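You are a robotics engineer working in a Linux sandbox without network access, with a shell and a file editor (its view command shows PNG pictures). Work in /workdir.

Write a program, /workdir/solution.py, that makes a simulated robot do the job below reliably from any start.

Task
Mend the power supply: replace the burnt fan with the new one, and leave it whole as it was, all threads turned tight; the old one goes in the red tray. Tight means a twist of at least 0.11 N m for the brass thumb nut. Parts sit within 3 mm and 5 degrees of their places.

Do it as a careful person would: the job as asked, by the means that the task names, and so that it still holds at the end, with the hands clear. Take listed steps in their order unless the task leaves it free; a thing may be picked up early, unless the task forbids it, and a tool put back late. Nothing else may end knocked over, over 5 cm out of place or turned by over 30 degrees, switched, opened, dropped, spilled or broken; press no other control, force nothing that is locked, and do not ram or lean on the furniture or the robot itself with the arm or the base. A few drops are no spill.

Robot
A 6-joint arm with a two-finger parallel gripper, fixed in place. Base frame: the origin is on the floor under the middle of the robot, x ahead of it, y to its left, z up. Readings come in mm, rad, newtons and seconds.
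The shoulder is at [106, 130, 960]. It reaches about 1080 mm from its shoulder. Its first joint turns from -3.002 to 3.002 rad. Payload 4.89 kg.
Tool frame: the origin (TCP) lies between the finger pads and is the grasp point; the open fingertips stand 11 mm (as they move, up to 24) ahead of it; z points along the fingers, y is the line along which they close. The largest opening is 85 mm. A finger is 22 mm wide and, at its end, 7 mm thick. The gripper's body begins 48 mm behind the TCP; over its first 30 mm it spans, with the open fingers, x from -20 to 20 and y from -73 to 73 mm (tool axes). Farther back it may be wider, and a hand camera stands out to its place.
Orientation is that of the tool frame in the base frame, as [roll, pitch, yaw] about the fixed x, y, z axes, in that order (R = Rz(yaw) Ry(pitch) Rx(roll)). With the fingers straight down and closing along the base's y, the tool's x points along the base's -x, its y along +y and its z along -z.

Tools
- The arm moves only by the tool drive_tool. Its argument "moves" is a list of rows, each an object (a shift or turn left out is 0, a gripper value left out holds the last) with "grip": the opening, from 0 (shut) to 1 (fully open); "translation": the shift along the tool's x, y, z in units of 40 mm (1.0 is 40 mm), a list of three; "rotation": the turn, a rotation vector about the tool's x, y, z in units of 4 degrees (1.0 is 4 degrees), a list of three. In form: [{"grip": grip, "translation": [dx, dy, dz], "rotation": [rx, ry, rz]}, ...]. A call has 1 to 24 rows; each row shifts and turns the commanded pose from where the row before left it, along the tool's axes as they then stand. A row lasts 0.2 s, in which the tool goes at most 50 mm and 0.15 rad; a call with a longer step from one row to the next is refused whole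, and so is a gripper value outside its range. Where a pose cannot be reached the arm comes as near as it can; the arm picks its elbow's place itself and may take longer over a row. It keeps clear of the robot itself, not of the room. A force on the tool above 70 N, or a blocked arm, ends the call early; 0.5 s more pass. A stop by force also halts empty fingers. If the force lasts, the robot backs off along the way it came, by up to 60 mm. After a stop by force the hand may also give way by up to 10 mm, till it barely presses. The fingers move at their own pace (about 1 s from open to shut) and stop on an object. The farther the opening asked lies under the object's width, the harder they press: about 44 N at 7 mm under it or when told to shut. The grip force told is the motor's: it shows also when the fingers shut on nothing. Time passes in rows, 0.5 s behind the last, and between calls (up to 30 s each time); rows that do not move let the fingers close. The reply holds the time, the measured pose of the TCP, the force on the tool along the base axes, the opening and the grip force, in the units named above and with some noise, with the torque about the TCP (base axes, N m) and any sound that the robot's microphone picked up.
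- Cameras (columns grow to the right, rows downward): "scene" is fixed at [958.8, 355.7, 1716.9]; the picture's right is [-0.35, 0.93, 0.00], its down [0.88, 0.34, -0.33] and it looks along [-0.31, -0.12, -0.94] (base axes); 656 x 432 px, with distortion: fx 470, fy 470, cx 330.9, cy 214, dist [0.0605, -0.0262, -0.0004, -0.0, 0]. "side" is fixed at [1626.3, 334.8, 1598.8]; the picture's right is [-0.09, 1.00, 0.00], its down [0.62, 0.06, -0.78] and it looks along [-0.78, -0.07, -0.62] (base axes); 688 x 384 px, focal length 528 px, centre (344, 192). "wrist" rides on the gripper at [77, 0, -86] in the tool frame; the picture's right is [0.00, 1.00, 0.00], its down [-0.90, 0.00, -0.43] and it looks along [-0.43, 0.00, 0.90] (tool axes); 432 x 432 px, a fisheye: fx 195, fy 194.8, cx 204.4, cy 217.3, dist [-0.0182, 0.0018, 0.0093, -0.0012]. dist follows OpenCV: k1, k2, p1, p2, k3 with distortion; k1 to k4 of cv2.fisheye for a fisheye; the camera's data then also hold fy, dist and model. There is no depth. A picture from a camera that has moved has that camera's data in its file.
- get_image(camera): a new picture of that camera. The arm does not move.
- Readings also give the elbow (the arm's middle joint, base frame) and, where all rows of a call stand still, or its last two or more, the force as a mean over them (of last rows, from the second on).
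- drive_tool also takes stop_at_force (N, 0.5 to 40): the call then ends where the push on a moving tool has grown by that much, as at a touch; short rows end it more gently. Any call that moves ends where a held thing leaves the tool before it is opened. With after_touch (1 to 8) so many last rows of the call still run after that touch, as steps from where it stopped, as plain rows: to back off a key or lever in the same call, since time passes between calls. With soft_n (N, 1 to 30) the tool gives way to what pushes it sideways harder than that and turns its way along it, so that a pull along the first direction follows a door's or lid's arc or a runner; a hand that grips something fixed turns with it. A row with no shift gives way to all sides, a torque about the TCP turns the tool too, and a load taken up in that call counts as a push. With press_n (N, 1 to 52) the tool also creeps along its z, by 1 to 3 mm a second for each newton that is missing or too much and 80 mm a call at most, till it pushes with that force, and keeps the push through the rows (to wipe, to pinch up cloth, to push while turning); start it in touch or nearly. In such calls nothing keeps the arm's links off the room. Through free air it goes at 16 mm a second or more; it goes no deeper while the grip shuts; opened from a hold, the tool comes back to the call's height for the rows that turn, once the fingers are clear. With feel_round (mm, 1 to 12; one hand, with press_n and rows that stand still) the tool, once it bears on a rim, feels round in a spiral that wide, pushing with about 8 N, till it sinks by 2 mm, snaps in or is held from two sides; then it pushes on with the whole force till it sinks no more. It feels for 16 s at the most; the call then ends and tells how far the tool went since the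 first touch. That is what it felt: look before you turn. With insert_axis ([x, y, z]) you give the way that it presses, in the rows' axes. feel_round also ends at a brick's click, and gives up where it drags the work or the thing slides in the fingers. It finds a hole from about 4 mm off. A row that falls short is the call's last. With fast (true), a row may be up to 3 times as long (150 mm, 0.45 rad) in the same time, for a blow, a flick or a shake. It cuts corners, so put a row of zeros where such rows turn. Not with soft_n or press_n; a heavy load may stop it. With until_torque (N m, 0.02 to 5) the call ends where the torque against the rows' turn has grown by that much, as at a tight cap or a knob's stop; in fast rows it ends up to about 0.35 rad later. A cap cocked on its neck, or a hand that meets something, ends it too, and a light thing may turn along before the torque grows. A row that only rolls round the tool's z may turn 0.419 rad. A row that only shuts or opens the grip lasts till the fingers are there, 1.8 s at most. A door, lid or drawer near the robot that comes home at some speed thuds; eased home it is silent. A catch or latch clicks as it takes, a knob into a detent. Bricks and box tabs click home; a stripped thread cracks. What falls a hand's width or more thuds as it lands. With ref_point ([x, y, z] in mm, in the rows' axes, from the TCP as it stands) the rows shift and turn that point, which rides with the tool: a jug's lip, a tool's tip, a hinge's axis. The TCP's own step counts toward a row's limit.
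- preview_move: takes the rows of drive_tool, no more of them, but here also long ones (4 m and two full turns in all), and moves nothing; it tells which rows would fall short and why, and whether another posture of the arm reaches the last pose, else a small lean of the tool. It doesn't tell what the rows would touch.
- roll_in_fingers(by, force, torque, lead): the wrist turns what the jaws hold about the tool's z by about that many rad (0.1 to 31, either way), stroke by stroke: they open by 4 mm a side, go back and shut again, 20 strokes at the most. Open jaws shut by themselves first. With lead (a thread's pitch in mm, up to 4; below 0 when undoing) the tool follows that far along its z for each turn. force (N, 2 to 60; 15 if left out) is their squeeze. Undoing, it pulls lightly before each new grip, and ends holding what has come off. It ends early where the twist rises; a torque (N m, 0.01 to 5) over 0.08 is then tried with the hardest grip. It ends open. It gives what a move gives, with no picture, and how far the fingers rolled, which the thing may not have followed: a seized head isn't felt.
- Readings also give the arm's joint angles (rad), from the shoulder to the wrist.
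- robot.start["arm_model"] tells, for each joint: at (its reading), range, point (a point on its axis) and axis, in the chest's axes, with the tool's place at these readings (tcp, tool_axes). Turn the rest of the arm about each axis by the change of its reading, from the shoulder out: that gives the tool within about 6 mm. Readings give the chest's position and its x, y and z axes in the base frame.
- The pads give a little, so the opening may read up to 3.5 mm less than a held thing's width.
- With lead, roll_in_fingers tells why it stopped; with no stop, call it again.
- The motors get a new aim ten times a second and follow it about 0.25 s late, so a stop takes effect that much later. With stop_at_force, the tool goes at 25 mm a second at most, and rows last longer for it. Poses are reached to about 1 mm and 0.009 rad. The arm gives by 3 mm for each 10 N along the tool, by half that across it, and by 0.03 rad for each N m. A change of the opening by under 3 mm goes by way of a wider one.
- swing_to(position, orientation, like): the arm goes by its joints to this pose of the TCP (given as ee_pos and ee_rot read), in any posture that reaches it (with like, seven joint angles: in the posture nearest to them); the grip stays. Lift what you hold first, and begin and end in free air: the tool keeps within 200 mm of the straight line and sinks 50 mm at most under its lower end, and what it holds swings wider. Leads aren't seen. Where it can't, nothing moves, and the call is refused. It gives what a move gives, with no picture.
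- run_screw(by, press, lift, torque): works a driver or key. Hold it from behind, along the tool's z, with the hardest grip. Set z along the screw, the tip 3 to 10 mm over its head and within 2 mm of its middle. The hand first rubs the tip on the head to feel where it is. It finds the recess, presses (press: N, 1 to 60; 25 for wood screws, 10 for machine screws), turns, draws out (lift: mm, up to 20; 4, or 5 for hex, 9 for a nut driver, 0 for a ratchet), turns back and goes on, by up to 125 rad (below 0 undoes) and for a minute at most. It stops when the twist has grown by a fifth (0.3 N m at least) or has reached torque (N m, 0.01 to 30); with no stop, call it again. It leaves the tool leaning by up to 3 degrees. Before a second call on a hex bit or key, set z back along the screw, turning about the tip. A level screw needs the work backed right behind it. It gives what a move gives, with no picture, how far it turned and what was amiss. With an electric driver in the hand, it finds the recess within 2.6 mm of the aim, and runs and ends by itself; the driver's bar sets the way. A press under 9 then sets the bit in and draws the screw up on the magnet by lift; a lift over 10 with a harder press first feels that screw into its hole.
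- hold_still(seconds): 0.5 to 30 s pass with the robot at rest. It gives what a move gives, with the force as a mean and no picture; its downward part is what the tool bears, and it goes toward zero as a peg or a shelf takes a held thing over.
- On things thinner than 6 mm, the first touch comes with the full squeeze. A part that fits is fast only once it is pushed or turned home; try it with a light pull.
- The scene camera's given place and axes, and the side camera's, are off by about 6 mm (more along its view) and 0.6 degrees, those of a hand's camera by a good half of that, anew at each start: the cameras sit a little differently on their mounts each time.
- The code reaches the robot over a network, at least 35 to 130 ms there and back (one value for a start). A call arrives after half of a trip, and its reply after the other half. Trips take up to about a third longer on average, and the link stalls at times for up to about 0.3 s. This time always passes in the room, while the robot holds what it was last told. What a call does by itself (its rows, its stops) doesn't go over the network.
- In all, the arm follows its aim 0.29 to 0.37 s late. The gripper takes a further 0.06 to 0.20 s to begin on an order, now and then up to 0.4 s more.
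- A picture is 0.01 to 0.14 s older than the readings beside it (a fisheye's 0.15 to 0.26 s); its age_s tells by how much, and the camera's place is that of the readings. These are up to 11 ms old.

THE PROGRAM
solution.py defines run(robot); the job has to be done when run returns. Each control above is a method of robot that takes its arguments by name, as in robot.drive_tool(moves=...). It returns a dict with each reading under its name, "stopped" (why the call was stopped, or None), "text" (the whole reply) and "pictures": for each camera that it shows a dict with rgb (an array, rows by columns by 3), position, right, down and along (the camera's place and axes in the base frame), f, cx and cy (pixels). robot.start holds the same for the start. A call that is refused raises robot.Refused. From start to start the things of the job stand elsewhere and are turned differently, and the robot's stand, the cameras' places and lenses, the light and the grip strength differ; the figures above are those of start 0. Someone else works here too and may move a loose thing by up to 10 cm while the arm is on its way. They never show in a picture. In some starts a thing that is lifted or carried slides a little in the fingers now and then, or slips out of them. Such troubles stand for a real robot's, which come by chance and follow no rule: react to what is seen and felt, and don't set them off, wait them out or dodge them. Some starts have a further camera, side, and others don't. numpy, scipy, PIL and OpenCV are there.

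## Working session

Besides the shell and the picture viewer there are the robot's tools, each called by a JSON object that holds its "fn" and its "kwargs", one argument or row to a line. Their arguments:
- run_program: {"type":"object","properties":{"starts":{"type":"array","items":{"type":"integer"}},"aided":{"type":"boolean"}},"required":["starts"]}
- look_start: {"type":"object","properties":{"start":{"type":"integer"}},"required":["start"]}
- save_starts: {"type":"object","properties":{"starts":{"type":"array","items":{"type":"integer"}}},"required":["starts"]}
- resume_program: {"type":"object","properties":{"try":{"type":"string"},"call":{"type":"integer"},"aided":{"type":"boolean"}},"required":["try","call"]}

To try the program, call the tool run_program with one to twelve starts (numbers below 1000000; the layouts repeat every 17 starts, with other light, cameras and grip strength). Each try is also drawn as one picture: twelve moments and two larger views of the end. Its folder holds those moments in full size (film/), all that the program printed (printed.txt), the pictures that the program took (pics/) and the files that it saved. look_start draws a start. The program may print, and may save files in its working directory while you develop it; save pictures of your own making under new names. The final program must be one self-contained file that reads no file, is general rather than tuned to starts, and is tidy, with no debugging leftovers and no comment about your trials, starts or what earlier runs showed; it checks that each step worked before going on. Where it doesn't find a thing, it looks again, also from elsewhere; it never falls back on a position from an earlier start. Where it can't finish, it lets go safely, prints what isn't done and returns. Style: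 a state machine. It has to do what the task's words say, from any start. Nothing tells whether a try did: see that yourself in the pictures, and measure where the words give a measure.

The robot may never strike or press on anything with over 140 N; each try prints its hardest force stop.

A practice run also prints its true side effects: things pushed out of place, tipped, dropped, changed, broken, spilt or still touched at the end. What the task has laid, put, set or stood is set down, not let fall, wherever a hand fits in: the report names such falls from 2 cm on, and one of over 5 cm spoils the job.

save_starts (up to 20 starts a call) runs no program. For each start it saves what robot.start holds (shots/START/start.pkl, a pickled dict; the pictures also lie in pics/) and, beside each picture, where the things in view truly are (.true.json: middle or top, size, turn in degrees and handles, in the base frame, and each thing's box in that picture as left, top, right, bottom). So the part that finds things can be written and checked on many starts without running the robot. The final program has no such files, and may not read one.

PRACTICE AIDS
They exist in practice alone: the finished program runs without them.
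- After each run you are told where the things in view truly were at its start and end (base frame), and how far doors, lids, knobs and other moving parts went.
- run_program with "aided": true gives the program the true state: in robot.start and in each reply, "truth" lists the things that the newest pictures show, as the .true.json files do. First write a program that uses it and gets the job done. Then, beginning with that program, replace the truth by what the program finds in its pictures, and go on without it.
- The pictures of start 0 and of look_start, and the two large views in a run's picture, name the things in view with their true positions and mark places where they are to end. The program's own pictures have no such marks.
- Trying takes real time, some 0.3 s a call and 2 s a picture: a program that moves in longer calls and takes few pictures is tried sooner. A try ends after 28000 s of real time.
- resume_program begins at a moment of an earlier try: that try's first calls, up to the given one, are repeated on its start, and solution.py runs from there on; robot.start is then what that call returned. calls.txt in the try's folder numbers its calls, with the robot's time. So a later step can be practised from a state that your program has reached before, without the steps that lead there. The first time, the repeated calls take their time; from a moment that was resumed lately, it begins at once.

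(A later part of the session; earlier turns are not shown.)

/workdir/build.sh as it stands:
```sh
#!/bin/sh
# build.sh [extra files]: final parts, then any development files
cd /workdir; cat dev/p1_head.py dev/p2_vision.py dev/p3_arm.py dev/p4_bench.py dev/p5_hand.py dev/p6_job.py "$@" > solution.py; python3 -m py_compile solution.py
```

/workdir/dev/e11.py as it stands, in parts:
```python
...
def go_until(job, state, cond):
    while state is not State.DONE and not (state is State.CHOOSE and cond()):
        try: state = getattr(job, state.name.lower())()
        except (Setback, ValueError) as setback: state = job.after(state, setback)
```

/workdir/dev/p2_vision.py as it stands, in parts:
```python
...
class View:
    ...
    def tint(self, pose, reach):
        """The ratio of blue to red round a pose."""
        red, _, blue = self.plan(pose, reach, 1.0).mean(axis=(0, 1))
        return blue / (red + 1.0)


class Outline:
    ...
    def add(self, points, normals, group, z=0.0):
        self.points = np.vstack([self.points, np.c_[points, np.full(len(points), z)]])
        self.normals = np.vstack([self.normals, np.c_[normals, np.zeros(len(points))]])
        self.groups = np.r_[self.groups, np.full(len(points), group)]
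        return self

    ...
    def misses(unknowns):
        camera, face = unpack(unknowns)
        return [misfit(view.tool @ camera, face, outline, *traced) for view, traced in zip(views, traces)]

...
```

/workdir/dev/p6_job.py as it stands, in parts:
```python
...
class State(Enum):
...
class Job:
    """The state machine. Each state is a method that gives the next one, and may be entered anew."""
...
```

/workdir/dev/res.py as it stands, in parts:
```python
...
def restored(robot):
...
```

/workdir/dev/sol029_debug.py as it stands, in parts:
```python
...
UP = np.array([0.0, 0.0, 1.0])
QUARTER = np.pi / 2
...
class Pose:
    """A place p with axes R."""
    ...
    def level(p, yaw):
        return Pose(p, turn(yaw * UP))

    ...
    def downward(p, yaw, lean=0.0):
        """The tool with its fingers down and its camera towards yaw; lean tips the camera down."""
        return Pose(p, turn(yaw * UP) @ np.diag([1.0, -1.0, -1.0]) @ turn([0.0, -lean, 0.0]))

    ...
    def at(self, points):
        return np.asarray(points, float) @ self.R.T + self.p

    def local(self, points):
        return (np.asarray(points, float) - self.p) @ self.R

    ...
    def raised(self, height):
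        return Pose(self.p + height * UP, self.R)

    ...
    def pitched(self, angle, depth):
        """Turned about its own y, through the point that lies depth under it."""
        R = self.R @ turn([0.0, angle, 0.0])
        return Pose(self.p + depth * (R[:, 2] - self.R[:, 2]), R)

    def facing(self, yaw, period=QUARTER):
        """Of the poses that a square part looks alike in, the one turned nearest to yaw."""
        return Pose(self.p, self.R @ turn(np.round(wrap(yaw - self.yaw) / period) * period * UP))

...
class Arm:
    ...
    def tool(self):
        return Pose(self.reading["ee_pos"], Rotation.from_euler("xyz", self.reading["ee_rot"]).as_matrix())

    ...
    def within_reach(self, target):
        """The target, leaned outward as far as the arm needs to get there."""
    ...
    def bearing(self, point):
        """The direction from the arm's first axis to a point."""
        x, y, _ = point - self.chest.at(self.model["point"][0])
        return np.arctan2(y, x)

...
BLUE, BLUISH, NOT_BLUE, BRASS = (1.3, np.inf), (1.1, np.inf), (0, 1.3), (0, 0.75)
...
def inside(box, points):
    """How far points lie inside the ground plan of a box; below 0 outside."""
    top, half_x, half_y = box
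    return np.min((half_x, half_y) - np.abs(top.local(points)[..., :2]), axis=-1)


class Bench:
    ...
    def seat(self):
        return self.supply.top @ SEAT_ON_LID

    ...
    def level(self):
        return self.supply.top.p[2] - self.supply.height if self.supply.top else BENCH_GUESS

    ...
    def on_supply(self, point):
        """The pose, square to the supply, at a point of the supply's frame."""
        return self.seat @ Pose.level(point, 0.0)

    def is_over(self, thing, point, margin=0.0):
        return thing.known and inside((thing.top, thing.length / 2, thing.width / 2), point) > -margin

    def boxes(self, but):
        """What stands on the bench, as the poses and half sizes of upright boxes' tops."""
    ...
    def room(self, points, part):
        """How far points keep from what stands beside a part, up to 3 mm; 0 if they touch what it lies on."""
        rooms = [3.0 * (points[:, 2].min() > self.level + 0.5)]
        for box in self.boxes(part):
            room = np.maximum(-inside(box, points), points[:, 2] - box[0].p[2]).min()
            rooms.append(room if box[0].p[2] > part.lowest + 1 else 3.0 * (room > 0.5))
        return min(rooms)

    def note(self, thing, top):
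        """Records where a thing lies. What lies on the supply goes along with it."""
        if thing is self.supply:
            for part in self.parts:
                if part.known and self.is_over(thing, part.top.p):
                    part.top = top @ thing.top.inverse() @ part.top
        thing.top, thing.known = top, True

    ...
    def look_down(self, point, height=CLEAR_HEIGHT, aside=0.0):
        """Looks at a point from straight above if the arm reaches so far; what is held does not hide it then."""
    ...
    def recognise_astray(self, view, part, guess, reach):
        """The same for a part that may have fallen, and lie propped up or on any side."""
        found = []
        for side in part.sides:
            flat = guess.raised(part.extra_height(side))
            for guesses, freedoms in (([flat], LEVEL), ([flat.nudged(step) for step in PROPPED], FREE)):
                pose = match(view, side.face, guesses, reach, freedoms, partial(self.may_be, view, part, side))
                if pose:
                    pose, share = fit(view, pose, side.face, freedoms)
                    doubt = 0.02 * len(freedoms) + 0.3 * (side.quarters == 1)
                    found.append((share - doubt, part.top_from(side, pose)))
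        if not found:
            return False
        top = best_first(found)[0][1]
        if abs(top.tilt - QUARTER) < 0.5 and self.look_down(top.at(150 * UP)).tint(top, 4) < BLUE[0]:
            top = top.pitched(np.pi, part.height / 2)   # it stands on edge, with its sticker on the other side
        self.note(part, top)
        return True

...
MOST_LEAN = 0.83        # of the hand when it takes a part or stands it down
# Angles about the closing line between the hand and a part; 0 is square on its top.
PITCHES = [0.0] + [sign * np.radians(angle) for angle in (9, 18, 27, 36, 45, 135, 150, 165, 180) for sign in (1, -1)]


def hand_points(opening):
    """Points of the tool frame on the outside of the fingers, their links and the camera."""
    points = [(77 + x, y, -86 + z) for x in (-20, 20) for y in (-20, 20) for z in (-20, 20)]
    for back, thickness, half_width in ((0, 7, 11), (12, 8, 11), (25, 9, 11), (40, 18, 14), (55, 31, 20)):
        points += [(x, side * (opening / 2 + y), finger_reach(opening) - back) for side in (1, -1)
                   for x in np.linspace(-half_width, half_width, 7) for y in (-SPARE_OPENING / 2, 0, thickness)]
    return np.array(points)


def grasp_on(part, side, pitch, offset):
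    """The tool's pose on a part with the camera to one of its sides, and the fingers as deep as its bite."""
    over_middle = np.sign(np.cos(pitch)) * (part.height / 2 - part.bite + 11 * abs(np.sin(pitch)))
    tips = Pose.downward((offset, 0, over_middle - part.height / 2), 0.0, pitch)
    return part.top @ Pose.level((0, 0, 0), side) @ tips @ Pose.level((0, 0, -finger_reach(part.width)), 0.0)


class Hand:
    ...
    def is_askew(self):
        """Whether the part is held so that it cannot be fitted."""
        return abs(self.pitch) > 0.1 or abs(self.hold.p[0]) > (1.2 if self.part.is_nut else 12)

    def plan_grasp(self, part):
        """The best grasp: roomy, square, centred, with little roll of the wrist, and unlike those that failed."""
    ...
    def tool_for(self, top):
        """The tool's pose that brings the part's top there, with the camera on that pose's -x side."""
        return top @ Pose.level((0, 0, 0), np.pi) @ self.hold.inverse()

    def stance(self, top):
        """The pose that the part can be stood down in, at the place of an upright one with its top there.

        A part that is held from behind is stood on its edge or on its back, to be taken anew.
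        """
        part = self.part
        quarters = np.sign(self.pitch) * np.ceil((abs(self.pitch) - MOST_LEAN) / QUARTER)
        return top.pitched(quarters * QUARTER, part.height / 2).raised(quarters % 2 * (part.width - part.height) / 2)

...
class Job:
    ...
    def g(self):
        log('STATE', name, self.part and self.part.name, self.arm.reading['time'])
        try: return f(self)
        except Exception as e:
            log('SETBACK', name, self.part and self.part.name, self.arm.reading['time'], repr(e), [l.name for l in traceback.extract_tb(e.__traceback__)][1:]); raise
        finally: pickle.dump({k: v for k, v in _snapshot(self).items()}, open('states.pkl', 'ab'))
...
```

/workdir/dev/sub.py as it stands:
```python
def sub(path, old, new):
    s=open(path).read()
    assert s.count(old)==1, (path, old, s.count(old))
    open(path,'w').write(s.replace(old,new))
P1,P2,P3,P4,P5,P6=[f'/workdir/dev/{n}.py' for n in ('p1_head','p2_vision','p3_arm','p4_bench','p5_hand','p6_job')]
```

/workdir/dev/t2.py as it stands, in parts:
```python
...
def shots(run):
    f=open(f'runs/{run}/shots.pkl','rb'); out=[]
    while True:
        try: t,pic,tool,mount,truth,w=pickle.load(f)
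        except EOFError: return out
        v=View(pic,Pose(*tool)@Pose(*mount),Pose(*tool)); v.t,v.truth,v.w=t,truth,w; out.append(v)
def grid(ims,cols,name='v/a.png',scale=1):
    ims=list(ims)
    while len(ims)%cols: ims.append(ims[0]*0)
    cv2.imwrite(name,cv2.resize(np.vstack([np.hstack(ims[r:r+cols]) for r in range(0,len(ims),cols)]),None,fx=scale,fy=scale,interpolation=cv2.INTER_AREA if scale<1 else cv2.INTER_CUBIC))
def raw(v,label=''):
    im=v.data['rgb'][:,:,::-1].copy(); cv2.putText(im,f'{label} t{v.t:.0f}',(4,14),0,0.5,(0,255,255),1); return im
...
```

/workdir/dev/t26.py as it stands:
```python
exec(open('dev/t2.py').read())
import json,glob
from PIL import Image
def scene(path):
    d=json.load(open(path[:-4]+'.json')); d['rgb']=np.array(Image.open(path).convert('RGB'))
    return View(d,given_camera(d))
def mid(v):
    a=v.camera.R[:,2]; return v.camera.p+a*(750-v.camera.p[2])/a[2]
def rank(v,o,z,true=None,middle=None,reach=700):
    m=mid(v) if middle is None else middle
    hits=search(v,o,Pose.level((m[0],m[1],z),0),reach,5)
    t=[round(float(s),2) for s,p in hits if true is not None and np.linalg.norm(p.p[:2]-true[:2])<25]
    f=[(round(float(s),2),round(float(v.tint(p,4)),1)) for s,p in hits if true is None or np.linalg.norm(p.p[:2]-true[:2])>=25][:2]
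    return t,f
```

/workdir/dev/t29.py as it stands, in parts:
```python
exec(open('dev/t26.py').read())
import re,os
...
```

View /workdir/runs/032_start15/film.png

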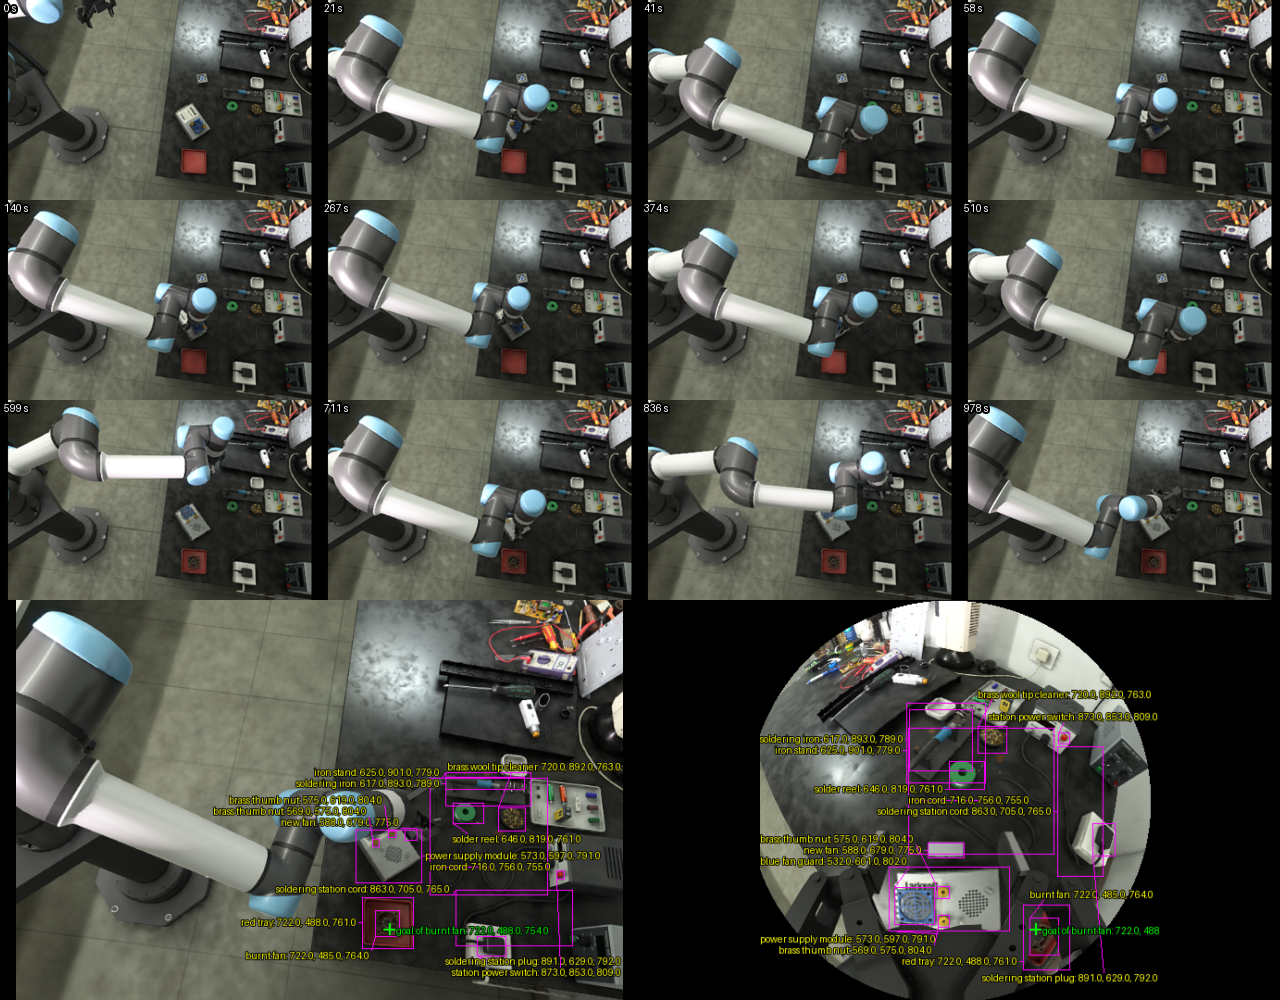

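```bash
cd /workdir && cat > /tmp/a.py <<'E'
exec(open('dev/t26.py').read())
def P(s,n):
    im=cv2.imread(f'runs/032_start{s}/pics/{n:03d}_wrist.png'); cv2.putText(im,f'{s}:{n}',(4,16),0,0.6,(0,255,255),2); return im
grid([P(15,n) for n in (201,205,208)],3)
E
python3 /tmp/a.py; cat dev/mkres.py; cat dev/e10.py dev/e11.py
```

```text
"""mkres.py RUN TIME > dev/res.py : a helper that rebuilds the Job as it was at the last state change before TIME"""
import pickle, sys, base64
run, t = sys.argv[1], float(sys.argv[2])
f = open(f'/workdir/runs/{run}/states.pkl', 'rb'); last = None
while True:
    try: s = pickle.load(f)
    except EOFError: break
    if s['time'] <= t: last = s
import numpy as np
def plain(o):
    if isinstance(o, np.ndarray): return o.tolist()
    if isinstance(o, np.generic): return o.item()
    if isinstance(o, dict): return {k: plain(v) for k, v in o.items()}
    if isinstance(o, (list, tuple)): return [plain(v) for v in o]
    return o
print('_S =', repr(plain(last)))
print('''
def restored(robot):
    s = _S; P = lambda p: p and Pose(p[0], np.array(p[1]))
    robot.start.setdefault('arm_model', s['model']); robot.start['pictures'] = {'wrist': robot.get_image(camera='wrist')['pictures']['wrist']}
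    job = Job(robot); b = job.bench
    job.arm.mount, job.arm.calibrated, b.vantage = P(s['mount']), True, P(s['vantage'])
    by = {t.name: t for t in (b.supply, b.tray, *b.parts)}
    for n, (top, known, home, spot) in s['things'].items():
        t = by[n]; t.top, t.known = P(top), known
        if isinstance(t, Part): t.home, t.spot = home and tuple(home), tuple(spot) if t.is_nut else t.spot
    b.stack = [by[n] for n in s['stack']]; job.part = by.get(s['part']); job.discarded = s['discarded']; job.parked = {by[n] for n in s['parked']}
    job.twists = {by[k]: v for k, v in s['twists'].items()}; job.turns.update({by[k]: v for k, v in s["turns"].items()})
    job.hand.part, job.hand.hold = by.get(s['held']), P(s['hold'])
    return job
def go_on(job, state):
    while state is not State.DONE:
        try: state = getattr(job, state.name.lower())()
        except (Setback, ValueError) as setback: state = job.after(state, setback)
''')
print(last['time'], last['part'], last['held'], last['stack'], file=sys.stderr)
def run(robot):
    job = restored(robot); arm, bench, hand = job.arm, job.bench, job.hand
    go_until(job, State.CHOOSE, lambda: bench.guard in bench.stack)
def tell(arm, name):
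    log('TRUTH', [(t['name'], t.get('centre'), t.get('yaw'), t.get('tilt')) for t in arm.truth if name in t['name']])
def views(job, p, normal=None):
    arm, bench = job.arm, job.bench
    for h in (FAR_LOOK, CLEAR_HEIGHT):
        for aside in (0.0, 1.2):
            bench.look_down(p, h, aside); tell(arm, 'fan')
    if normal is not None:
        for s in (1, -1):
            bench.look_down(p + s * 150 * normal); tell(arm, 'fan')
    bench.overview()
def place_for(job, p, q):
    arm, hand = job.arm, job.hand
    for d in (0, 0.8, -0.8, 1.6, -1.6, 2.4, -2.4, 3.1):
        for sign in (1, -1):
            top = Pose.level(p, arm.tool.yaw + np.pi + d).pitched(sign * q * QUARTER, 10).raised(q % 2 * 15)
            t = hand.tool_for(top)
            if np.pi - t.tilt < 1 and arm.reaches(t) and arm.reaches(t.raised(100)): return top
def go_until(job, state, cond):
    while state is not State.DONE and not (state is State.CHOOSE and cond()):
        try: state = getattr(job, state.name.lower())()
        except (Setback, ValueError) as setback: state = job.after(state, setback)
```

View /workdir/v/a.png

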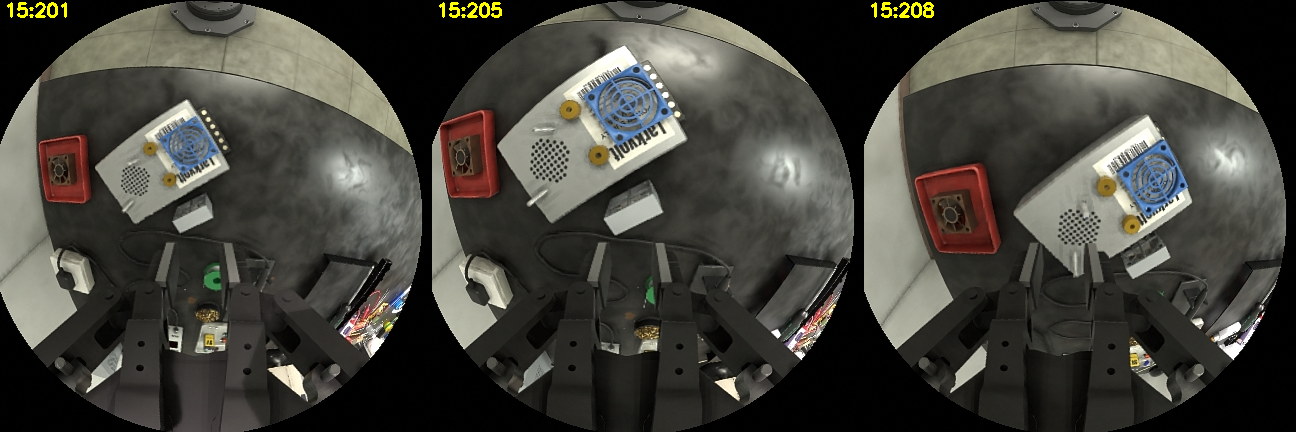

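```bash
cd /workdir && cat > dev/t30.py <<'E'
import pickle,sys,warnings
warnings.simplefilter('ignore')
exec(''.join(open(f'dev/{n}.py').read() for n in ('p1_head','p2_vision','p3_arm','p4_bench','p5_hand','p6_job')))
np.set_printoptions(precision=1,suppress=True,linewidth=200)
class R: pass
def world(start,psu,yaw,tray=None):
    r=R(); r.start=pickle.load(open(f'shots/{start}/start.pkl','rb')); job=Job(r); b=job.bench; job.arm.calibrated=True
    b.note(b.supply,Pose.level((*psu,798),np.radians(yaw))@Pose.level((7.5,0,0),0))
    for nut,end in zip(b.nuts,(1,-1)): nut.home,nut.spot=(20*end,20*end,40),(-44,22*end,12)
    b.stack=[]
    for p in (b.guard,*b.nuts): b.note(p,b.on_supply(p.spot))
    return job
def on_edge(p,yaw): return Pose.level(np.add(p,(0,0,10)),np.radians(yaw)).pitched(QUARTER,10)
def plans(job,part,n=4):
    job.hand.misses.clear()
    for i in range(n):
        try: g=job.hand.plan_grasp(part)
        except Setback as e: print('  ',e); break
        x,_,z=part.top.R[:,2]@g.R
        print('   tcp',g.p,'z',g.R[:,2].round(2).tolist(),'x',g.R[:,0].round(2).tolist(),'pitch %.0f'%np.degrees(np.arctan2(x,-z)),'room %.1f'%job.bench.room(g.at(hand_points(62)),part))
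if __name__=='__main__':
    job=world(15,(573,597),-6); f=job.bench.new_fan
    for yaw in (-98,82):
        f.top=on_edge((588,679,775),yaw); print(yaw,f.top.p,f.top.R[:,2]); plans(job,f,9)
E
python3 dev/t30.py
```

```text
-98 [586.6 669.1 775. ] [-0.1 -1.   0. ]
   tcp [585.6 661.7 795.7] z [0.1, 0.7, -0.71] x [0.1, 0.7, 0.71] pitch -45 room 1.5
   tcp [585.6 661.7 795.7] z [0.1, 0.7, -0.71] x [0.1, 0.7, 0.71] pitch -45 room 1.5
   tcp [585.6 661.7 795.7] z [0.1, 0.7, -0.71] x [0.1, 0.7, 0.71] pitch -45 room 1.5
   tcp [585.6 661.7 795.7] z [0.1, 0.7, -0.71] x [0.1, 0.7, 0.71] pitch -45 room 1.5
   tcp [585.6 661.7 795.7] z [0.1, 0.7, -0.71] x [0.1, 0.7, 0.71] pitch -45 room 1.5
   tcp [585.6 661.7 795.7] z [0.1, 0.7, -0.71] x [0.1, 0.7, 0.71] pitch -45 room 1.5
   tcp [585.6 661.7 795.7] z [0.1, 0.7, -0.71] x [0.1, 0.7, 0.71] pitch -45 room 1.5
   tcp [585.6 661.7 795.7] z [0.1, 0.7, -0.71] x [0.1, 0.7, 0.71] pitch -45 room 1.5
   tcp [585.6 661.7 795.7] z [0.1, 0.7, -0.71] x [0.1, 0.7, 0.71] pitch -45 room 1.5
82 [589.4 688.9 775. ] [0.1 1.  0. ]
   tcp [585.6 661.7 795.7] z [0.1, 0.7, -0.71] x [0.1, 0.7, 0.71] pitch 135 room 1.5
   tcp [585.6 661.7 795.7] z [0.1, 0.7, -0.71] x [0.1, 0.7, 0.71] pitch 135 room 1.5
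   tcp [585.6 661.7 795.7] z [0.1, 0.7, -0.71] x [0.1, 0.7, 0.71] pitch 135 room 1.5
   tcp [585.6 661.7 795.7] z [0.1, 0.7, -0.71] x [0.1, 0.7, 0.71] pitch 135 room 1.5
   tcp [585.6 661.7 795.7] z [0.1, 0.7, -0.71] x [0.1, 0.7, 0.71] pitch 135 room 1.5
   tcp [585.6 661.7 795.7] z [0.1, 0.7, -0.71] x [0.1, 0.7, 0.71] pitch 135 room 1.5
   tcp [585.6 661.7 795.7] z [0.1, 0.7, -0.71] x [0.1, 0.7, 0.71] pitch 135 room 1.5
   tcp [585.6 661.7 795.7] z [0.1, 0.7, -0.71] x [0.1, 0.7, 0.71] pitch 135 room 1.5
   tcp [585.6 661.7 795.7] z [0.1, 0.7, -0.71] x [0.1, 0.7, 0.71] pitch 135 room 1.5
```

```bash
cd /workdir && nproc && cat > dev/t31.py <<'E'
import os; os.environ['OMP_NUM_THREADS']=os.environ['OPENBLAS_NUM_THREADS']='1'
src=open('dev/t30.py').read().split("if __name__")[0]; exec(src)
import json,glob,multiprocessing as mp
def layout(s):
    t=json.load(open(glob.glob(f'shots/{s}/pics/*scene.true.json')[0])); t=t if isinstance(t,list) else t.get('things',t)
    g=lambda n:[x for x in t if x['name']==n][0]
    p=g('power supply module'); job=world(s,p['centre'][:2],p['yaw']); tr=g('red tray'); b=job.bench
    b.note(b.tray,Pose.level((*tr.get('top',tr.get('centre'))[:2],772),np.radians(tr['yaw'])))
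    return job,Pose.level((*g('new fan')['centre'][:2],770),np.radians(g('new fan')['yaw']))
def chain(job,part):
    arm,b,hand=job.arm,job.bench,job.hand; out=[]
    for i in range(5):
        hand.misses.clear(); part.known=False
        try:
            g=hand.plan_grasp(part); x,_,z=part.top.R[:,2]@g.R
            hand.part=part; hand.hold=Pose.downward(g.local(part.top.p)*(1,0,1),0.0).pitched(np.arctan2(x,-z),0)
            out.append(round(np.degrees(hand.pitch)))
            if not hand.is_askew(): return True,out
            top=hand.stance(b.on_supply(part.spot)); t=hand.tool_for(top); arm.within_reach(t); t.p[2]=878; arm.within_reach(t)
            b.note(part,top)
        except Setback as e: return False,out+[str(e)[:12]]
    return False,out
def one(a):
    s,k=a; job,f0=layout(s); b=job.bench; rng=np.random.default_rng(1000*s+k); f=b.new_fan
    while True:
        p=f0.p+rng.uniform(0.2,1)*(b.seat.p-f0.p)+rng.normal(0,35,3); p[2]=770; q=(0,1,2)[k%3]
        top=Pose.level(p,rng.uniform(-np.pi,np.pi)).pitched(q*QUARTER,10).raised(q%2*15)
        pts=top.at([(x,y,z) for x in np.linspace(-25,25,5) for y in np.linspace(-25,25,5) for z in (0,-20)])
        d=-max(inside(bx,pts).max() for bx in b.boxes(f))
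        if d>0.5 and not b.is_over(b.tray,p): break
    f.top=top
    return s,k,q,round(d,1),*chain(job,f)
if __name__=='__main__':
    with mp.Pool(min(8,os.cpu_count())) as P: res=P.map(one,[(s,k) for s in range(17) for k in range(int(sys.argv[1]))])
    for q in (0,1,2):
        r=[x for x in res if x[2]==q]; print('quarters',q,'ok',sum(x[4] for x in r),'of',len(r),'mean grasps %.2f'%np.mean([len(x[5]) for x in r if x[4]]))
        print('    ',[(x[0],x[1],float(x[3]),x[5]) for x in r if not x[4]][:14])
E
time timeout 560 python3 dev/t31.py 18
```

```text
2
quarters 0 ok 102 of 102 mean grasps 1.04
     []
quarters 1 ok 82 of 102 mean grasps 2.30
     [(0, 1, 74.1, [135, 135, 135, 135, 135]), (0, 4, 44.3, [135, 135, 135, 135, 135]), (0, 13, 17.6, [135, 135, 135, 135, 135]), (0, 16, 4.4, ['the hand can']), (2, 4, 5.6, ['the hand can']), (2, 16, 34.5, ['the hand can']), (3, 1, 4.3, ['the hand can']), (5, 16, 5.6, ['the hand can']), (7, 10, 12.1, ['the hand can']), (7, 13, 7.8, ['the hand can']), (8, 7, 7.0, ['the hand can']), (9, 13, 5.0, ['the hand can']), (10, 1, 25.1, ['the hand can']), (11, 13, 19.8, ['the hand can'])]
quarters 2 ok 94 of 102 mean grasps 3.04
     [(6, 2, 9.3, [-135, -135, -135, -135, -135]), (6, 5, 70.5, [-135, -135, -135, -135, -135]), (6, 8, 54.9, [-135, -135, -135, -135, -135]), (6, 11, 14.2, [-135, -135, -135, -135, -135]), (6, 14, 43.6, [-135, -135, -135, -135, -135]), (6, 17, 3.0, [-135, -135, -135, -135, -135]), (13, 2, 2.4, [135, 135, 135, 135, 135]), (16, 11, 27.9, [135, 135, 135, 135, 135])]
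real	0m37.778s
user	1m13.020s
sys	0m0.179s
```

```bash
cd /workdir && python3 - <<'E'
exec(open('dev/sub.py').read())
sub(P5,"""PITCHES = [0.0] + [sign * np.radians(angle) for angle in (9, 18, 27, 36, 45, 135, 150, 165, 180) for sign in (1, -1)]
""","""PITCHES = [0.0] + [sign * np.radians(angle) for angle in (9, 18, 27, 36, *range(45, 181, 15)) for sign in (1, -1)]
""")
sub(P5,"""    for back, thickness, half_width in ((0, 7, 11), (12, 8, 11), (25, 9, 11), (40, 18, 14), (55, 31, 20)):
        points +=""","""    for back in range(0, 71, 5):
        thickness, half_width = (np.interp(back, (0, 25, 40, 55, 70), sizes)
                                 for sizes in ((7, 9, 18, 31, 40), (11, 11, 14, 20, 22)))
        points +=""")
sub(P5,"""    over_middle = np.sign(np.cos(pitch)) * (part""","""    over_middle = np.clip(2 * np.cos(pitch), -1, 1) * (part""")
sub(P5,"""        A part that is held from behind is stood on its edge or on its back, to be taken anew.
        \"\"\"
        part = self.part
        quarters = np.sign(self.pitch) * np.ceil((abs(self.pitch) - MOST_LEAN) / QUARTER)
""","""        A part that is held from its side or from behind is stood on its edge or on its back, to be taken anew.
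        On its edge it faces across the arm, which can then lean to both of its faces.
        \"\"\"
        part = self.part
        quarters = np.sign(self.pitch) * np.ceil((abs(self.pitch) - MOST_LEAN) / QUARTER)
        if quarters % 2:
            top = Pose.level(top.p, self.arm.bearing(top.p) + QUARTER).facing(top.yaw, np.pi)
""")
sub(P4,"""        if abs(top.tilt - QUARTER) < 0.5 and self.look_down(top.at(150 * UP)).tint(top, 4) < BLUE[0]:
            top = top.pitched(np.pi, part.height / 2)   # it stands on edge, with its sticker on the other side
""","""        if abs(top.tilt - QUARTER) < 0.5:   # on edge: the face that the supply cannot hide has the sticker, or not
            inner, outer = sorted((top, top.pitched(np.pi, part.height / 2)), key=partial(gap, self.supply.top))
            top = outer if self.look_down(outer.at(150 * UP)).tint(outer, 4) > BLUE[0] else inner
""")
E
time timeout 560 python3 dev/t31.py 45; python3 dev/t30.py
```

```text
quarters 0 ok 255 of 255 mean grasps 1.05
     []
quarters 1 ok 234 of 255 mean grasps 2.45
     [(0, 16, 4.4, ['the hand can']), (0, 31, 1.3, ['the hand can']), (2, 28, 3.1, ['the hand can']), (3, 1, 4.3, ['the hand can']), (4, 37, 2.3, ['the hand can']), (5, 16, 5.6, ['the hand can']), (7, 13, 7.8, ['the hand can']), (9, 13, 5.0, ['the hand can']), (10, 22, 1.3, ['the hand can']), (10, 28, 7.4, ['the hand can']), (10, 34, 5.9, ['the hand can']), (11, 28, 1.0, ['the hand can']), (11, 31, 2.0, ['the hand can']), (12, 40, 6.9, ['the hand can'])]
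quarters 2 ok 255 of 255 mean grasps 3.09
     []
-98 [586.6 669.1 775. ] [-0.1 -1.   0. ]
   tcp [585.9 664.2 799. ] z [0.07, 0.5, -0.87] x [-0.12, -0.86, -0.5] pitch 60 room 3.0
   tcp [586.8 670.8 795.1] z [0.04, 0.26, -0.97] x [-0.13, -0.96, -0.26] pitch 75 room 3.0
   tcp [585.9 664.2 799. ] z [0.07, 0.5, -0.87] x [-0.12, -0.86, -0.5] pitch 60 room 3.0
   tcp [586.8 670.8 795.1] z [0.04, 0.26, -0.97] x [-0.13, -0.96, -0.26] pitch 75 room 3.0
   tcp [585.9 664.2 799. ] z [0.07, 0.5, -0.87] x [-0.12, -0.86, -0.5] pitch 60 room 3.0
   tcp [588.  679.  795.8] z [0.0, 0.0, -1.0] x [-0.14, -0.99, 0.0] pitch 90 room 3.0
   tcp [586.8 670.8 795.1] z [0.04, 0.26, -0.97] x [-0.13, -0.96, -0.26] pitch 75 room 3.0
   tcp [585.9 664.2 799. ] z [0.07, 0.5, -0.87] x [-0.12, -0.86, -0.5] pitch 60 room 3.0
   tcp [588.  679.  795.8] z [0.0, 0.0, -1.0] x [-0.14, -0.99, 0.0] pitch 90 room 3.0
82 [589.4 688.9 775. ] [0.1 1.  0. ]
   tcp [588.  679.  795.8] z [0.0, -0.0, -1.0] x [-0.14, -0.99, 0.0] pitch -90 room 3.0
   tcp [588.  679.  795.8] z [0.0, -0.0, -1.0] x [-0.14, -0.99, 0.0] pitch -90 room 3.0
   tcp [586.8 670.8 795.1] z [0.04, 0.26, -0.97] x [-0.13, -0.96, -0.26] pitch -105 room 3.0
   tcp [588.  679.  795.8] z [0.0, -0.0, -1.0] x [-0.14, -0.99, 0.0] pitch -90 room 3.0
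   tcp [586.8 670.8 795.1] z [0.04, 0.26, -0.97] x [-0.13, -0.96, -0.26] pitch -105 room 3.0
   tcp [588.  679.  795.8] z [0.0, -0.0, -1.0] x [-0.14, -0.99, 0.0] pitch -90 room 3.0
   tcp [586.8 670.8 795.1] z [0.04, 0.26, -0.97] x [-0.13, -0.96, -0.26] pitch -105 room 3.0
   tcp [588.  679.  795.8] z [0.0, -0.0, -1.0] x [-0.14, -0.99, 0.0] pitch -90 room 3.0
   tcp [585.9 664.2 799. ] z [0.07, 0.5, -0.87] x [-0.12, -0.86, -0.5] pitch -120 room 3.0
real	2m18.267s
user	4m17.873s
sys	0m0.319s
```

```bash
cd /workdir && cat > /tmp/c.py <<'E'
import sys
src=open('dev/t31.py').read().split("def chain")[0]
if sys.argv[1]=='old': src=src.replace("src=open('dev/t30.py').read()","src=open('dev/t30.py').read().replace('dev/{n}','dev/old31/{n}')")
exec(src)
for s in range(17):
    job,f0=layout(s); b=job.bench; out=[]
    def P(part):
        part.known=False; job.hand.misses.clear(); g=job.hand.plan_grasp(part); out.append((*g.p.round(0).astype(int).tolist(),round(np.degrees(g.yaw)),round(np.degrees(g.tilt))))
    b.note(b.new_fan,f0); b.stack=[b.old_fan,b.guard,*b.nuts]
    for p in b.stack: b.note(p,b.on_supply(p.home))
    for p in (b.nuts[1],b.nuts[0],b.guard,b.old_fan):
        P(p); b.stack.remove(p)
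        if p.spot: b.note(p,b.on_supply(p.spot))
    for p in job.goal:
        P(p); b.stack.append(p); b.note(p,b.on_supply(p.home))
    print(s,out)
E
python3 /tmp/c.py old > /tmp/o.txt & python3 /tmp/c.py new > /tmp/n.txt; wait; wc -l /tmp/o.txt /tmp/n.txt; diff /tmp/o.txt /tmp/n.txt | cut -c1-260; ./build.sh dev/dbg2.py
```

```text
  17 /tmp/o.txt
  17 /tmp/n.txt
  34 total
```

{"fn": "run_program", "kwargs": {
  "starts": [15,32]
}}

```text
start 15: the program ran to its end; ended at 1198 s after 392 calls; force stops 0; side effects: none; picture: runs/033_start15/film.png
truly, at the start (base frame, mm): power supply module middle [572.0, 597.0, 791.0], turned -6.0 degrees; new fan middle [431.0, 795.0, 760.0], turned 61.0 degrees; blue fan guard middle [614.0, 593.0, 822.0], turned -6.0 degrees; brass thumb nut middle [592.0, 575.0, 832.0], turned -6.0 degrees; brass thumb nut middle [636.0, 611.0, 832.0], turned -6.0 degrees; burnt fan middle [614.0, 593.0, 808.0], turned -6.0 degrees; red tray top [722.0, 488.0, 754.0], turned -41.0 degrees
truly, at the end (base frame, mm): power supply module middle [572.0, 597.0, 791.0], turned -7.0 degrees; new fan middle [613.0, 591.0, 808.0], turned -7.0 degrees; blue fan guard middle [614.0, 591.0, 822.0], turned -7.0 degrees; brass thumb nut middle [592.0, 574.0, 832.0], turned 137.0 degrees; brass thumb nut middle [636.0, 609.0, 832.0], turned 142.0 degrees; burnt fan middle [721.0, 486.0, 764.0], turned 49.0 degrees; red tray top [722.0, 488.0, 754.0], turned -41.0 degrees; red tray middle [722.0, 488.0, 761.0], turned -41.0 degrees; soldering station plug middle [891.0, 629.0, 792.0], turned -45.0 degrees; iron cord middle [716.0, 756.0, 755.0]; soldering station cord middle [863.0, 705.0, 765.0]; solder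 reel middle [646.0, 819.0, 761.0], turned 45.0 degrees; soldering iron middle [617.0, 893.0, 789.0], turned 45.0 degrees; station power switch middle [873.0, 853.0, 809.0], turned to -12.0 degrees (shut -12.0, open 12.0); brass wool tip cleaner middle [720.0, 892.0, 763.0], turned -45.0 degrees; iron stand middle [625.0, 901.0, 779.0], turned -45.0 degrees
truly, parts that move: station power switch turns from -12 (shut) to 12 (open) degrees: -12 at the start, -12 to -12 on the way, -12 at the end; top grey drawer unit drawer slides from 0 (shut) to 455 (open) mm: 0 at the start, 0 to 0 on the way, 0 at the end; temperature dial turns from -125 (shut) to 125 (open) degrees: -125 at the start, -125 to -125 on the way, -125 at the end
Done; the nuts bore 0.19 and 0.19 N m.

start 32: the program ran to its end; ended at 1213 s after 385 calls; force stops 0; side effects: none; picture: runs/033_start32/film.png
truly, at the start (base frame, mm): power supply module middle [572.0, 597.0, 791.0], turned -6.0 degrees; new fan middle [431.0, 795.0, 760.0], turned 61.0 degrees; blue fan guard middle [614.0, 593.0, 822.0], turned -6.0 degrees; brass thumb nut middle [592.0, 575.0, 832.0], turned -6.0 degrees; brass thumb nut middle [636.0, 611.0, 832.0], turned -6.0 degrees; burnt fan middle [614.0, 593.0, 808.0], turned -6.0 degrees; red tray top [722.0, 488.0, 754.0], turned -41.0 degrees
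truly, at the end (base frame, mm): power supply module middle [573.0, 598.0, 791.0], turned -6.0 degrees; new fan middle [615.0, 594.0, 808.0], turned -7.0 degrees; blue fan guard middle [615.0, 593.0, 822.0], turned -7.0 degrees; brass thumb nut middle [592.0, 575.0, 832.0], turned 138.0 degrees; brass thumb nut middle [636.0, 611.0, 832.0], turned 141.0 degrees; burnt fan middle [720.0, 487.0, 764.0], turned 49.0 degrees; red tray top [722.0, 488.0, 754.0], turned -41.0 degrees; red tray middle [722.0, 488.0, 761.0], turned -41.0 degrees; soldering station plug middle [891.0, 629.0, 792.0], turned -45.0 degrees; iron cord middle [716.0, 756.0, 755.0]; soldering station cord middle [863.0, 705.0, 765.0]; solder reel middle [646.0, 819.0, 761.0], turned 45.0 degrees; soldering iron middle [617.0, 893.0, 789.0], turned 45.0 degrees; station power switch middle [873.0, 853.0, 809.0], turned to -12.0 degrees (shut -12.0, open 12.0); brass wool tip cleaner middle [720.0, 892.0, 763.0], turned -45.0 degrees; iron stand middle [625.0, 901.0, 779.0], turned -45.0 degrees
truly, parts that move: station power switch turns from -12 (shut) to 12 (open) degrees: -12 at the start, -12 to -12 on the way, -12 at the end; top grey drawer unit drawer slides from 0 (shut) to 455 (open) mm: 0 at the start, 0 to 0 on the way, 0 at the end; temperature dial turns from -125 (shut) to 125 (open) degrees: -125 at the start, -125 to -125 on the way, -125 at the end
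Done; the nuts bore 0.20 and 0.20 N m.
```

```bash
cd /workdir && grep -E "^STATE (fit|choose)" runs/033_start15/log.txt | sed -n 7,10p; T=$(grep -E "^STATE fit new fan" runs/033_start15/log.txt | head -1 | awk '{print $NF}'); python3 dev/mkres.py 033_start15 $T > dev/res.py; cat > dev/e10.py <<'E'
def run(robot):
    job = restored(robot); arm, bench, hand = job.arm, job.bench, job.hand
    job.part = bench.new_fan
    bench.new_fan.known, bench.new_fan.top = False, Pose.level(arm.tool.p, arm.tool.yaw)
    go_until(job, State.RECOVER, lambda: bench.guard in bench.stack)
E
./build.sh dev/dbg2.py dev/res.py dev/e11.py dev/e10.py
```

```text
STATE choose burnt fan 565.4
STATE fit new fan 565.4
STATE choose new fan 639.3
STATE fit fan guard 639.3565.4 new fan None []
```

{"fn": "resume_program", "kwargs": {
  "try": "032_start15",
  "call": 171
}}

```text
start 15: the program ran to its end; ended at 918 s after 203 calls; force stops 0; side effects: none; picture: runs/034_start15/film.png
truly, at the start (base frame, mm): power supply module middle [572.0, 597.0, 791.0], turned -6.0 degrees; new fan middle [431.0, 795.0, 760.0], turned 61.0 degrees; blue fan guard middle [614.0, 593.0, 822.0], turned -6.0 degrees; brass thumb nut middle [592.0, 575.0, 832.0], turned -6.0 degrees; brass thumb nut middle [636.0, 611.0, 832.0], turned -6.0 degrees; burnt fan middle [614.0, 593.0, 808.0], turned -6.0 degrees; red tray top [722.0, 488.0, 754.0], turned -41.0 degrees
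truly, at the end (base frame, mm): power supply module middle [572.0, 597.0, 791.0], turned -6.0 degrees; new fan middle [614.0, 593.0, 808.0], turned -6.0 degrees; blue fan guard middle [614.0, 593.0, 822.0], turned -7.0 degrees; brass thumb nut middle [569.0, 576.0, 804.0], turned 174.0 degrees; brass thumb nut middle [575.0, 619.0, 804.0], turned 174.0 degrees; burnt fan middle [722.0, 485.0, 764.0], turned 49.0 degrees; red tray top [722.0, 488.0, 754.0], turned -41.0 degrees; red tray middle [722.0, 488.0, 761.0], turned -41.0 degrees; iron cord middle [716.0, 756.0, 755.0]; soldering station plug middle [891.0, 629.0, 792.0], turned -45.0 degrees; soldering station cord middle [863.0, 705.0, 765.0]; solder reel middle [646.0, 819.0, 761.0], turned 45.0 degrees; soldering iron middle [617.0, 893.0, 789.0], turned 45.0 degrees; brass wool tip cleaner middle [720.0, 892.0, 763.0], turned -45.0 degrees; station power switch middle [873.0, 853.0, 809.0], turned to -12.0 degrees (shut -12.0, open 12.0); iron stand middle [625.0, 901.0, 779.0], turned -45.0 degrees
truly, parts that move: station power switch turns from -12 (shut) to 12 (open) degrees: -12 at the start, -12 to -12 on the way, -12 at the end; top grey drawer unit drawer slides from 0 (shut) to 455 (open) mm: 0 at the start, 0 to 0 on the way, 0 at the end; temperature dial turns from -125 (shut) to 125 (open) degrees: -125 at the start, -125 to -125 on the way, -125 at the end
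FIT: the new fan is held askew
FIT: the new fan is held askew
FIT: the new fan is held askew
FIT: the new fan is held askew
```

```bash
cd /workdir && grep -nE "^STATE|^SETBACK|fit NEW_FAN|match NEW_FAN.*OK|touch|changed by" runs/034_start15/log.txt | cut -c1-170 | sed -E 's/\{.stop_at_force.: ([0-9.]+)\}/F\1/' | head -70; cat > /tmp/a.py <<'E'
exec(open('dev/t26.py').read())
S=shots('034_start15'); print(len(S))
grid([raw(v,str(i))[40:400,30:390] if 0 else cv2.resize(raw(v,str(i)),(256,256),interpolation=cv2.INTER_AREA) for i,v in enumerate(S[:25])],5)
E
python3 /tmp/a.py
```

```text
1:STATE recover new fan 602.8
3:STATE choose new fan 604.2
4:STATE fit new fan 604.2
31:    fit NEW_FAN_EDGE [0, 1, 5] [588.16 678.92 799.3 ] -99.3 tilt 0.0 share 0.85 tool [ 0.83  0.75 77.1 ]
32:    match NEW_FAN_EDGE 30 [(0.95, [588.0, 679.0, 799.0]), (0.44, [560.0, 692.0, 799.0])] OK tint 0.96
33:    fit NEW_FAN_EDGE [0, 1, 5] [588.17 678.94 799.3 ] -99.1 tilt 0.0 share 0.85 tool [ 0.81  0.75 77.1 ]
34:    fit NEW_FAN_EDGE [0, 1, 2, 3, 4, 5] [584.96 677.14 805.2 ] -101.3 tilt 5.2 share 0.8 tool [ 4.23  2.18 71.22]
35:    match NEW_FAN_EDGE 30 [(0.96, [585.0, 676.0, 806.0]), (0.95, [588.0, 679.0, 799.0])] OK tint 0.97
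36:    fit NEW_FAN_EDGE [0, 1, 2, 3, 4, 5] [584.77 676.9  805.75] -101.0 tilt 4.7 share 0.82 tool [ 4.54  2.19 70.67]
50:STATE regrip new fan 647.1
55:  . 657.5 drive 24 F3.0 [517.8, 612.1, 851.1] [3.138, 0.522, 2.477] F [-0.6, -0.1, 1.2] Tz -0.02 w 50.0 39.9 j7 1.574 stopped in row 16: the force on
58:STATE choose new fan 660.6
59:STATE fit new fan 660.6
73:STATE regrip new fan 676.2
78:  . 686.9 drive 24 F3.0 [544.2, 600.5, 833.2] [3.14, -0.785, 3.033] F [0.5, -0.4, 1.2] Tz 0.01 w 50.0 39.7 j7 0.522 stopped in row 17: the force on t
81:STATE choose new fan 690.8
82:STATE fit new fan 690.8
115:    fit NEW_FAN_BACK [0, 1, 5] [529.99 602.51 825.3 ] -6.5 tilt 0.0 share 0.95 tool [73.76 -0.75 52.19]
116:    match NEW_FAN_BACK 30 [(0.92, [529.0, 602.0, 825.0]), (-1.0, [495.0, 578.0, 825.0])] OK tint 0.92
117:    fit NEW_FAN_BACK [0, 1, 5] [530.   602.52 825.3 ] -6.6 tilt 0.0 share 0.96 tool [73.75 -0.75 52.19]
118:    fit NEW_FAN_BACK [0, 1, 2, 3, 4, 5] [530.06 602.51 826.03] -6.6 tilt 1.0 share 0.97 tool [73.7  -0.75 51.47]
119:    match NEW_FAN_BACK 30 [(0.92, [529.0, 602.0, 825.0]), (0.9, [530.0, 603.0, 825.0])] OK tint 0.92
120:    fit NEW_FAN_BACK [0, 1, 2, 3, 4, 5] [530.04 602.5  826.  ] -6.6 tilt 0.9 share 0.97 tool [73.71 -0.76 51.5 ]
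132:STATE regrip new fan 731.3
137:  . 741.4 drive 24 F3.0 [515.5, 612.2, 846.1] [3.136, 0.786, 2.471] F [-0.4, -0.1, 0.7] Tz 0.03 w 50.1 39.7 j7 1.676 stopped in row 16: the force on
140:STATE choose new fan 744.9
141:STATE fit new fan 744.9
156:STATE regrip new fan 762.1
161:  . 772.5 drive 24 F3.0 [515.8, 603.5, 834.5] [-3.142, 0.783, 3.028] F [-0.1, -0.7, -0.6] Tz 0.03 w 50.1 40.0 j7 0.897 stopped in row 16: the force 
164:STATE choose new fan 776.4
165:STATE fit new fan 776.4
174:    fit NEW_FAN_FACE [0, 1, 5] [529.79 602.29 825.3 ] -6.9 tilt 0.0 share 1.0 tool [73.45 -0.08 53.6 ]
175:    match NEW_FAN_FACE 30 [(0.93, [530.0, 602.0, 825.0]), (-1.0, [496.0, 576.0, 825.0])] OK tint 2.38
184:    fit NEW_FAN_FACE [0, 1, 2, 4, 5] [530.39 602.18 870.8 ] 172.8 tilt 0.2 share 0.99 tool [-0.82 -0.14  5.8 ]
185:    match NEW_FAN_FACE 12 [(0.88, [530.0, 602.0, 870.0]), (0.88, [531.0, 602.0, 869.0])] OK tint 2.78
189:    fit NEW_FAN_FACE [0, 1, 2, 4, 5] [613.51 592.84 870.89] 173.4 tilt 0.3 share 1.0 tool [-0.82 -0.14  5.81]
190:    match NEW_FAN_FACE 12 [(0.88, [613.0, 593.0, 871.0]), (0.88, [614.0, 593.0, 870.0])] OK tint 2.73
223:    fit NEW_FAN_FACE [0, 1, 5] [614.06 593.28 817.3 ] -6.4 tilt 0.0 share 0.94 tool [74.56  2.07 60.1 ]
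224:    match NEW_FAN_FACE 40 [(0.71, [614.0, 593.0, 817.0]), (0.43, [577.0, 582.0, 817.0])] OK tint 2.46
225:STATE choose new fan 846.0
226:STATE fit fan guard 846.0
230:    fit NEW_FAN_FACE [0, 1, 5] [613.91 593.4  817.3 ] -6.7 tilt 0.0 share 0.93 tool [75.38  0.04 59.45]
231:    match NEW_FAN_FACE 40 [(0.76, [614.0, 593.0, 817.0]), (0.37, [577.0, 582.0, 817.0])] OK tint 2.41
28
```

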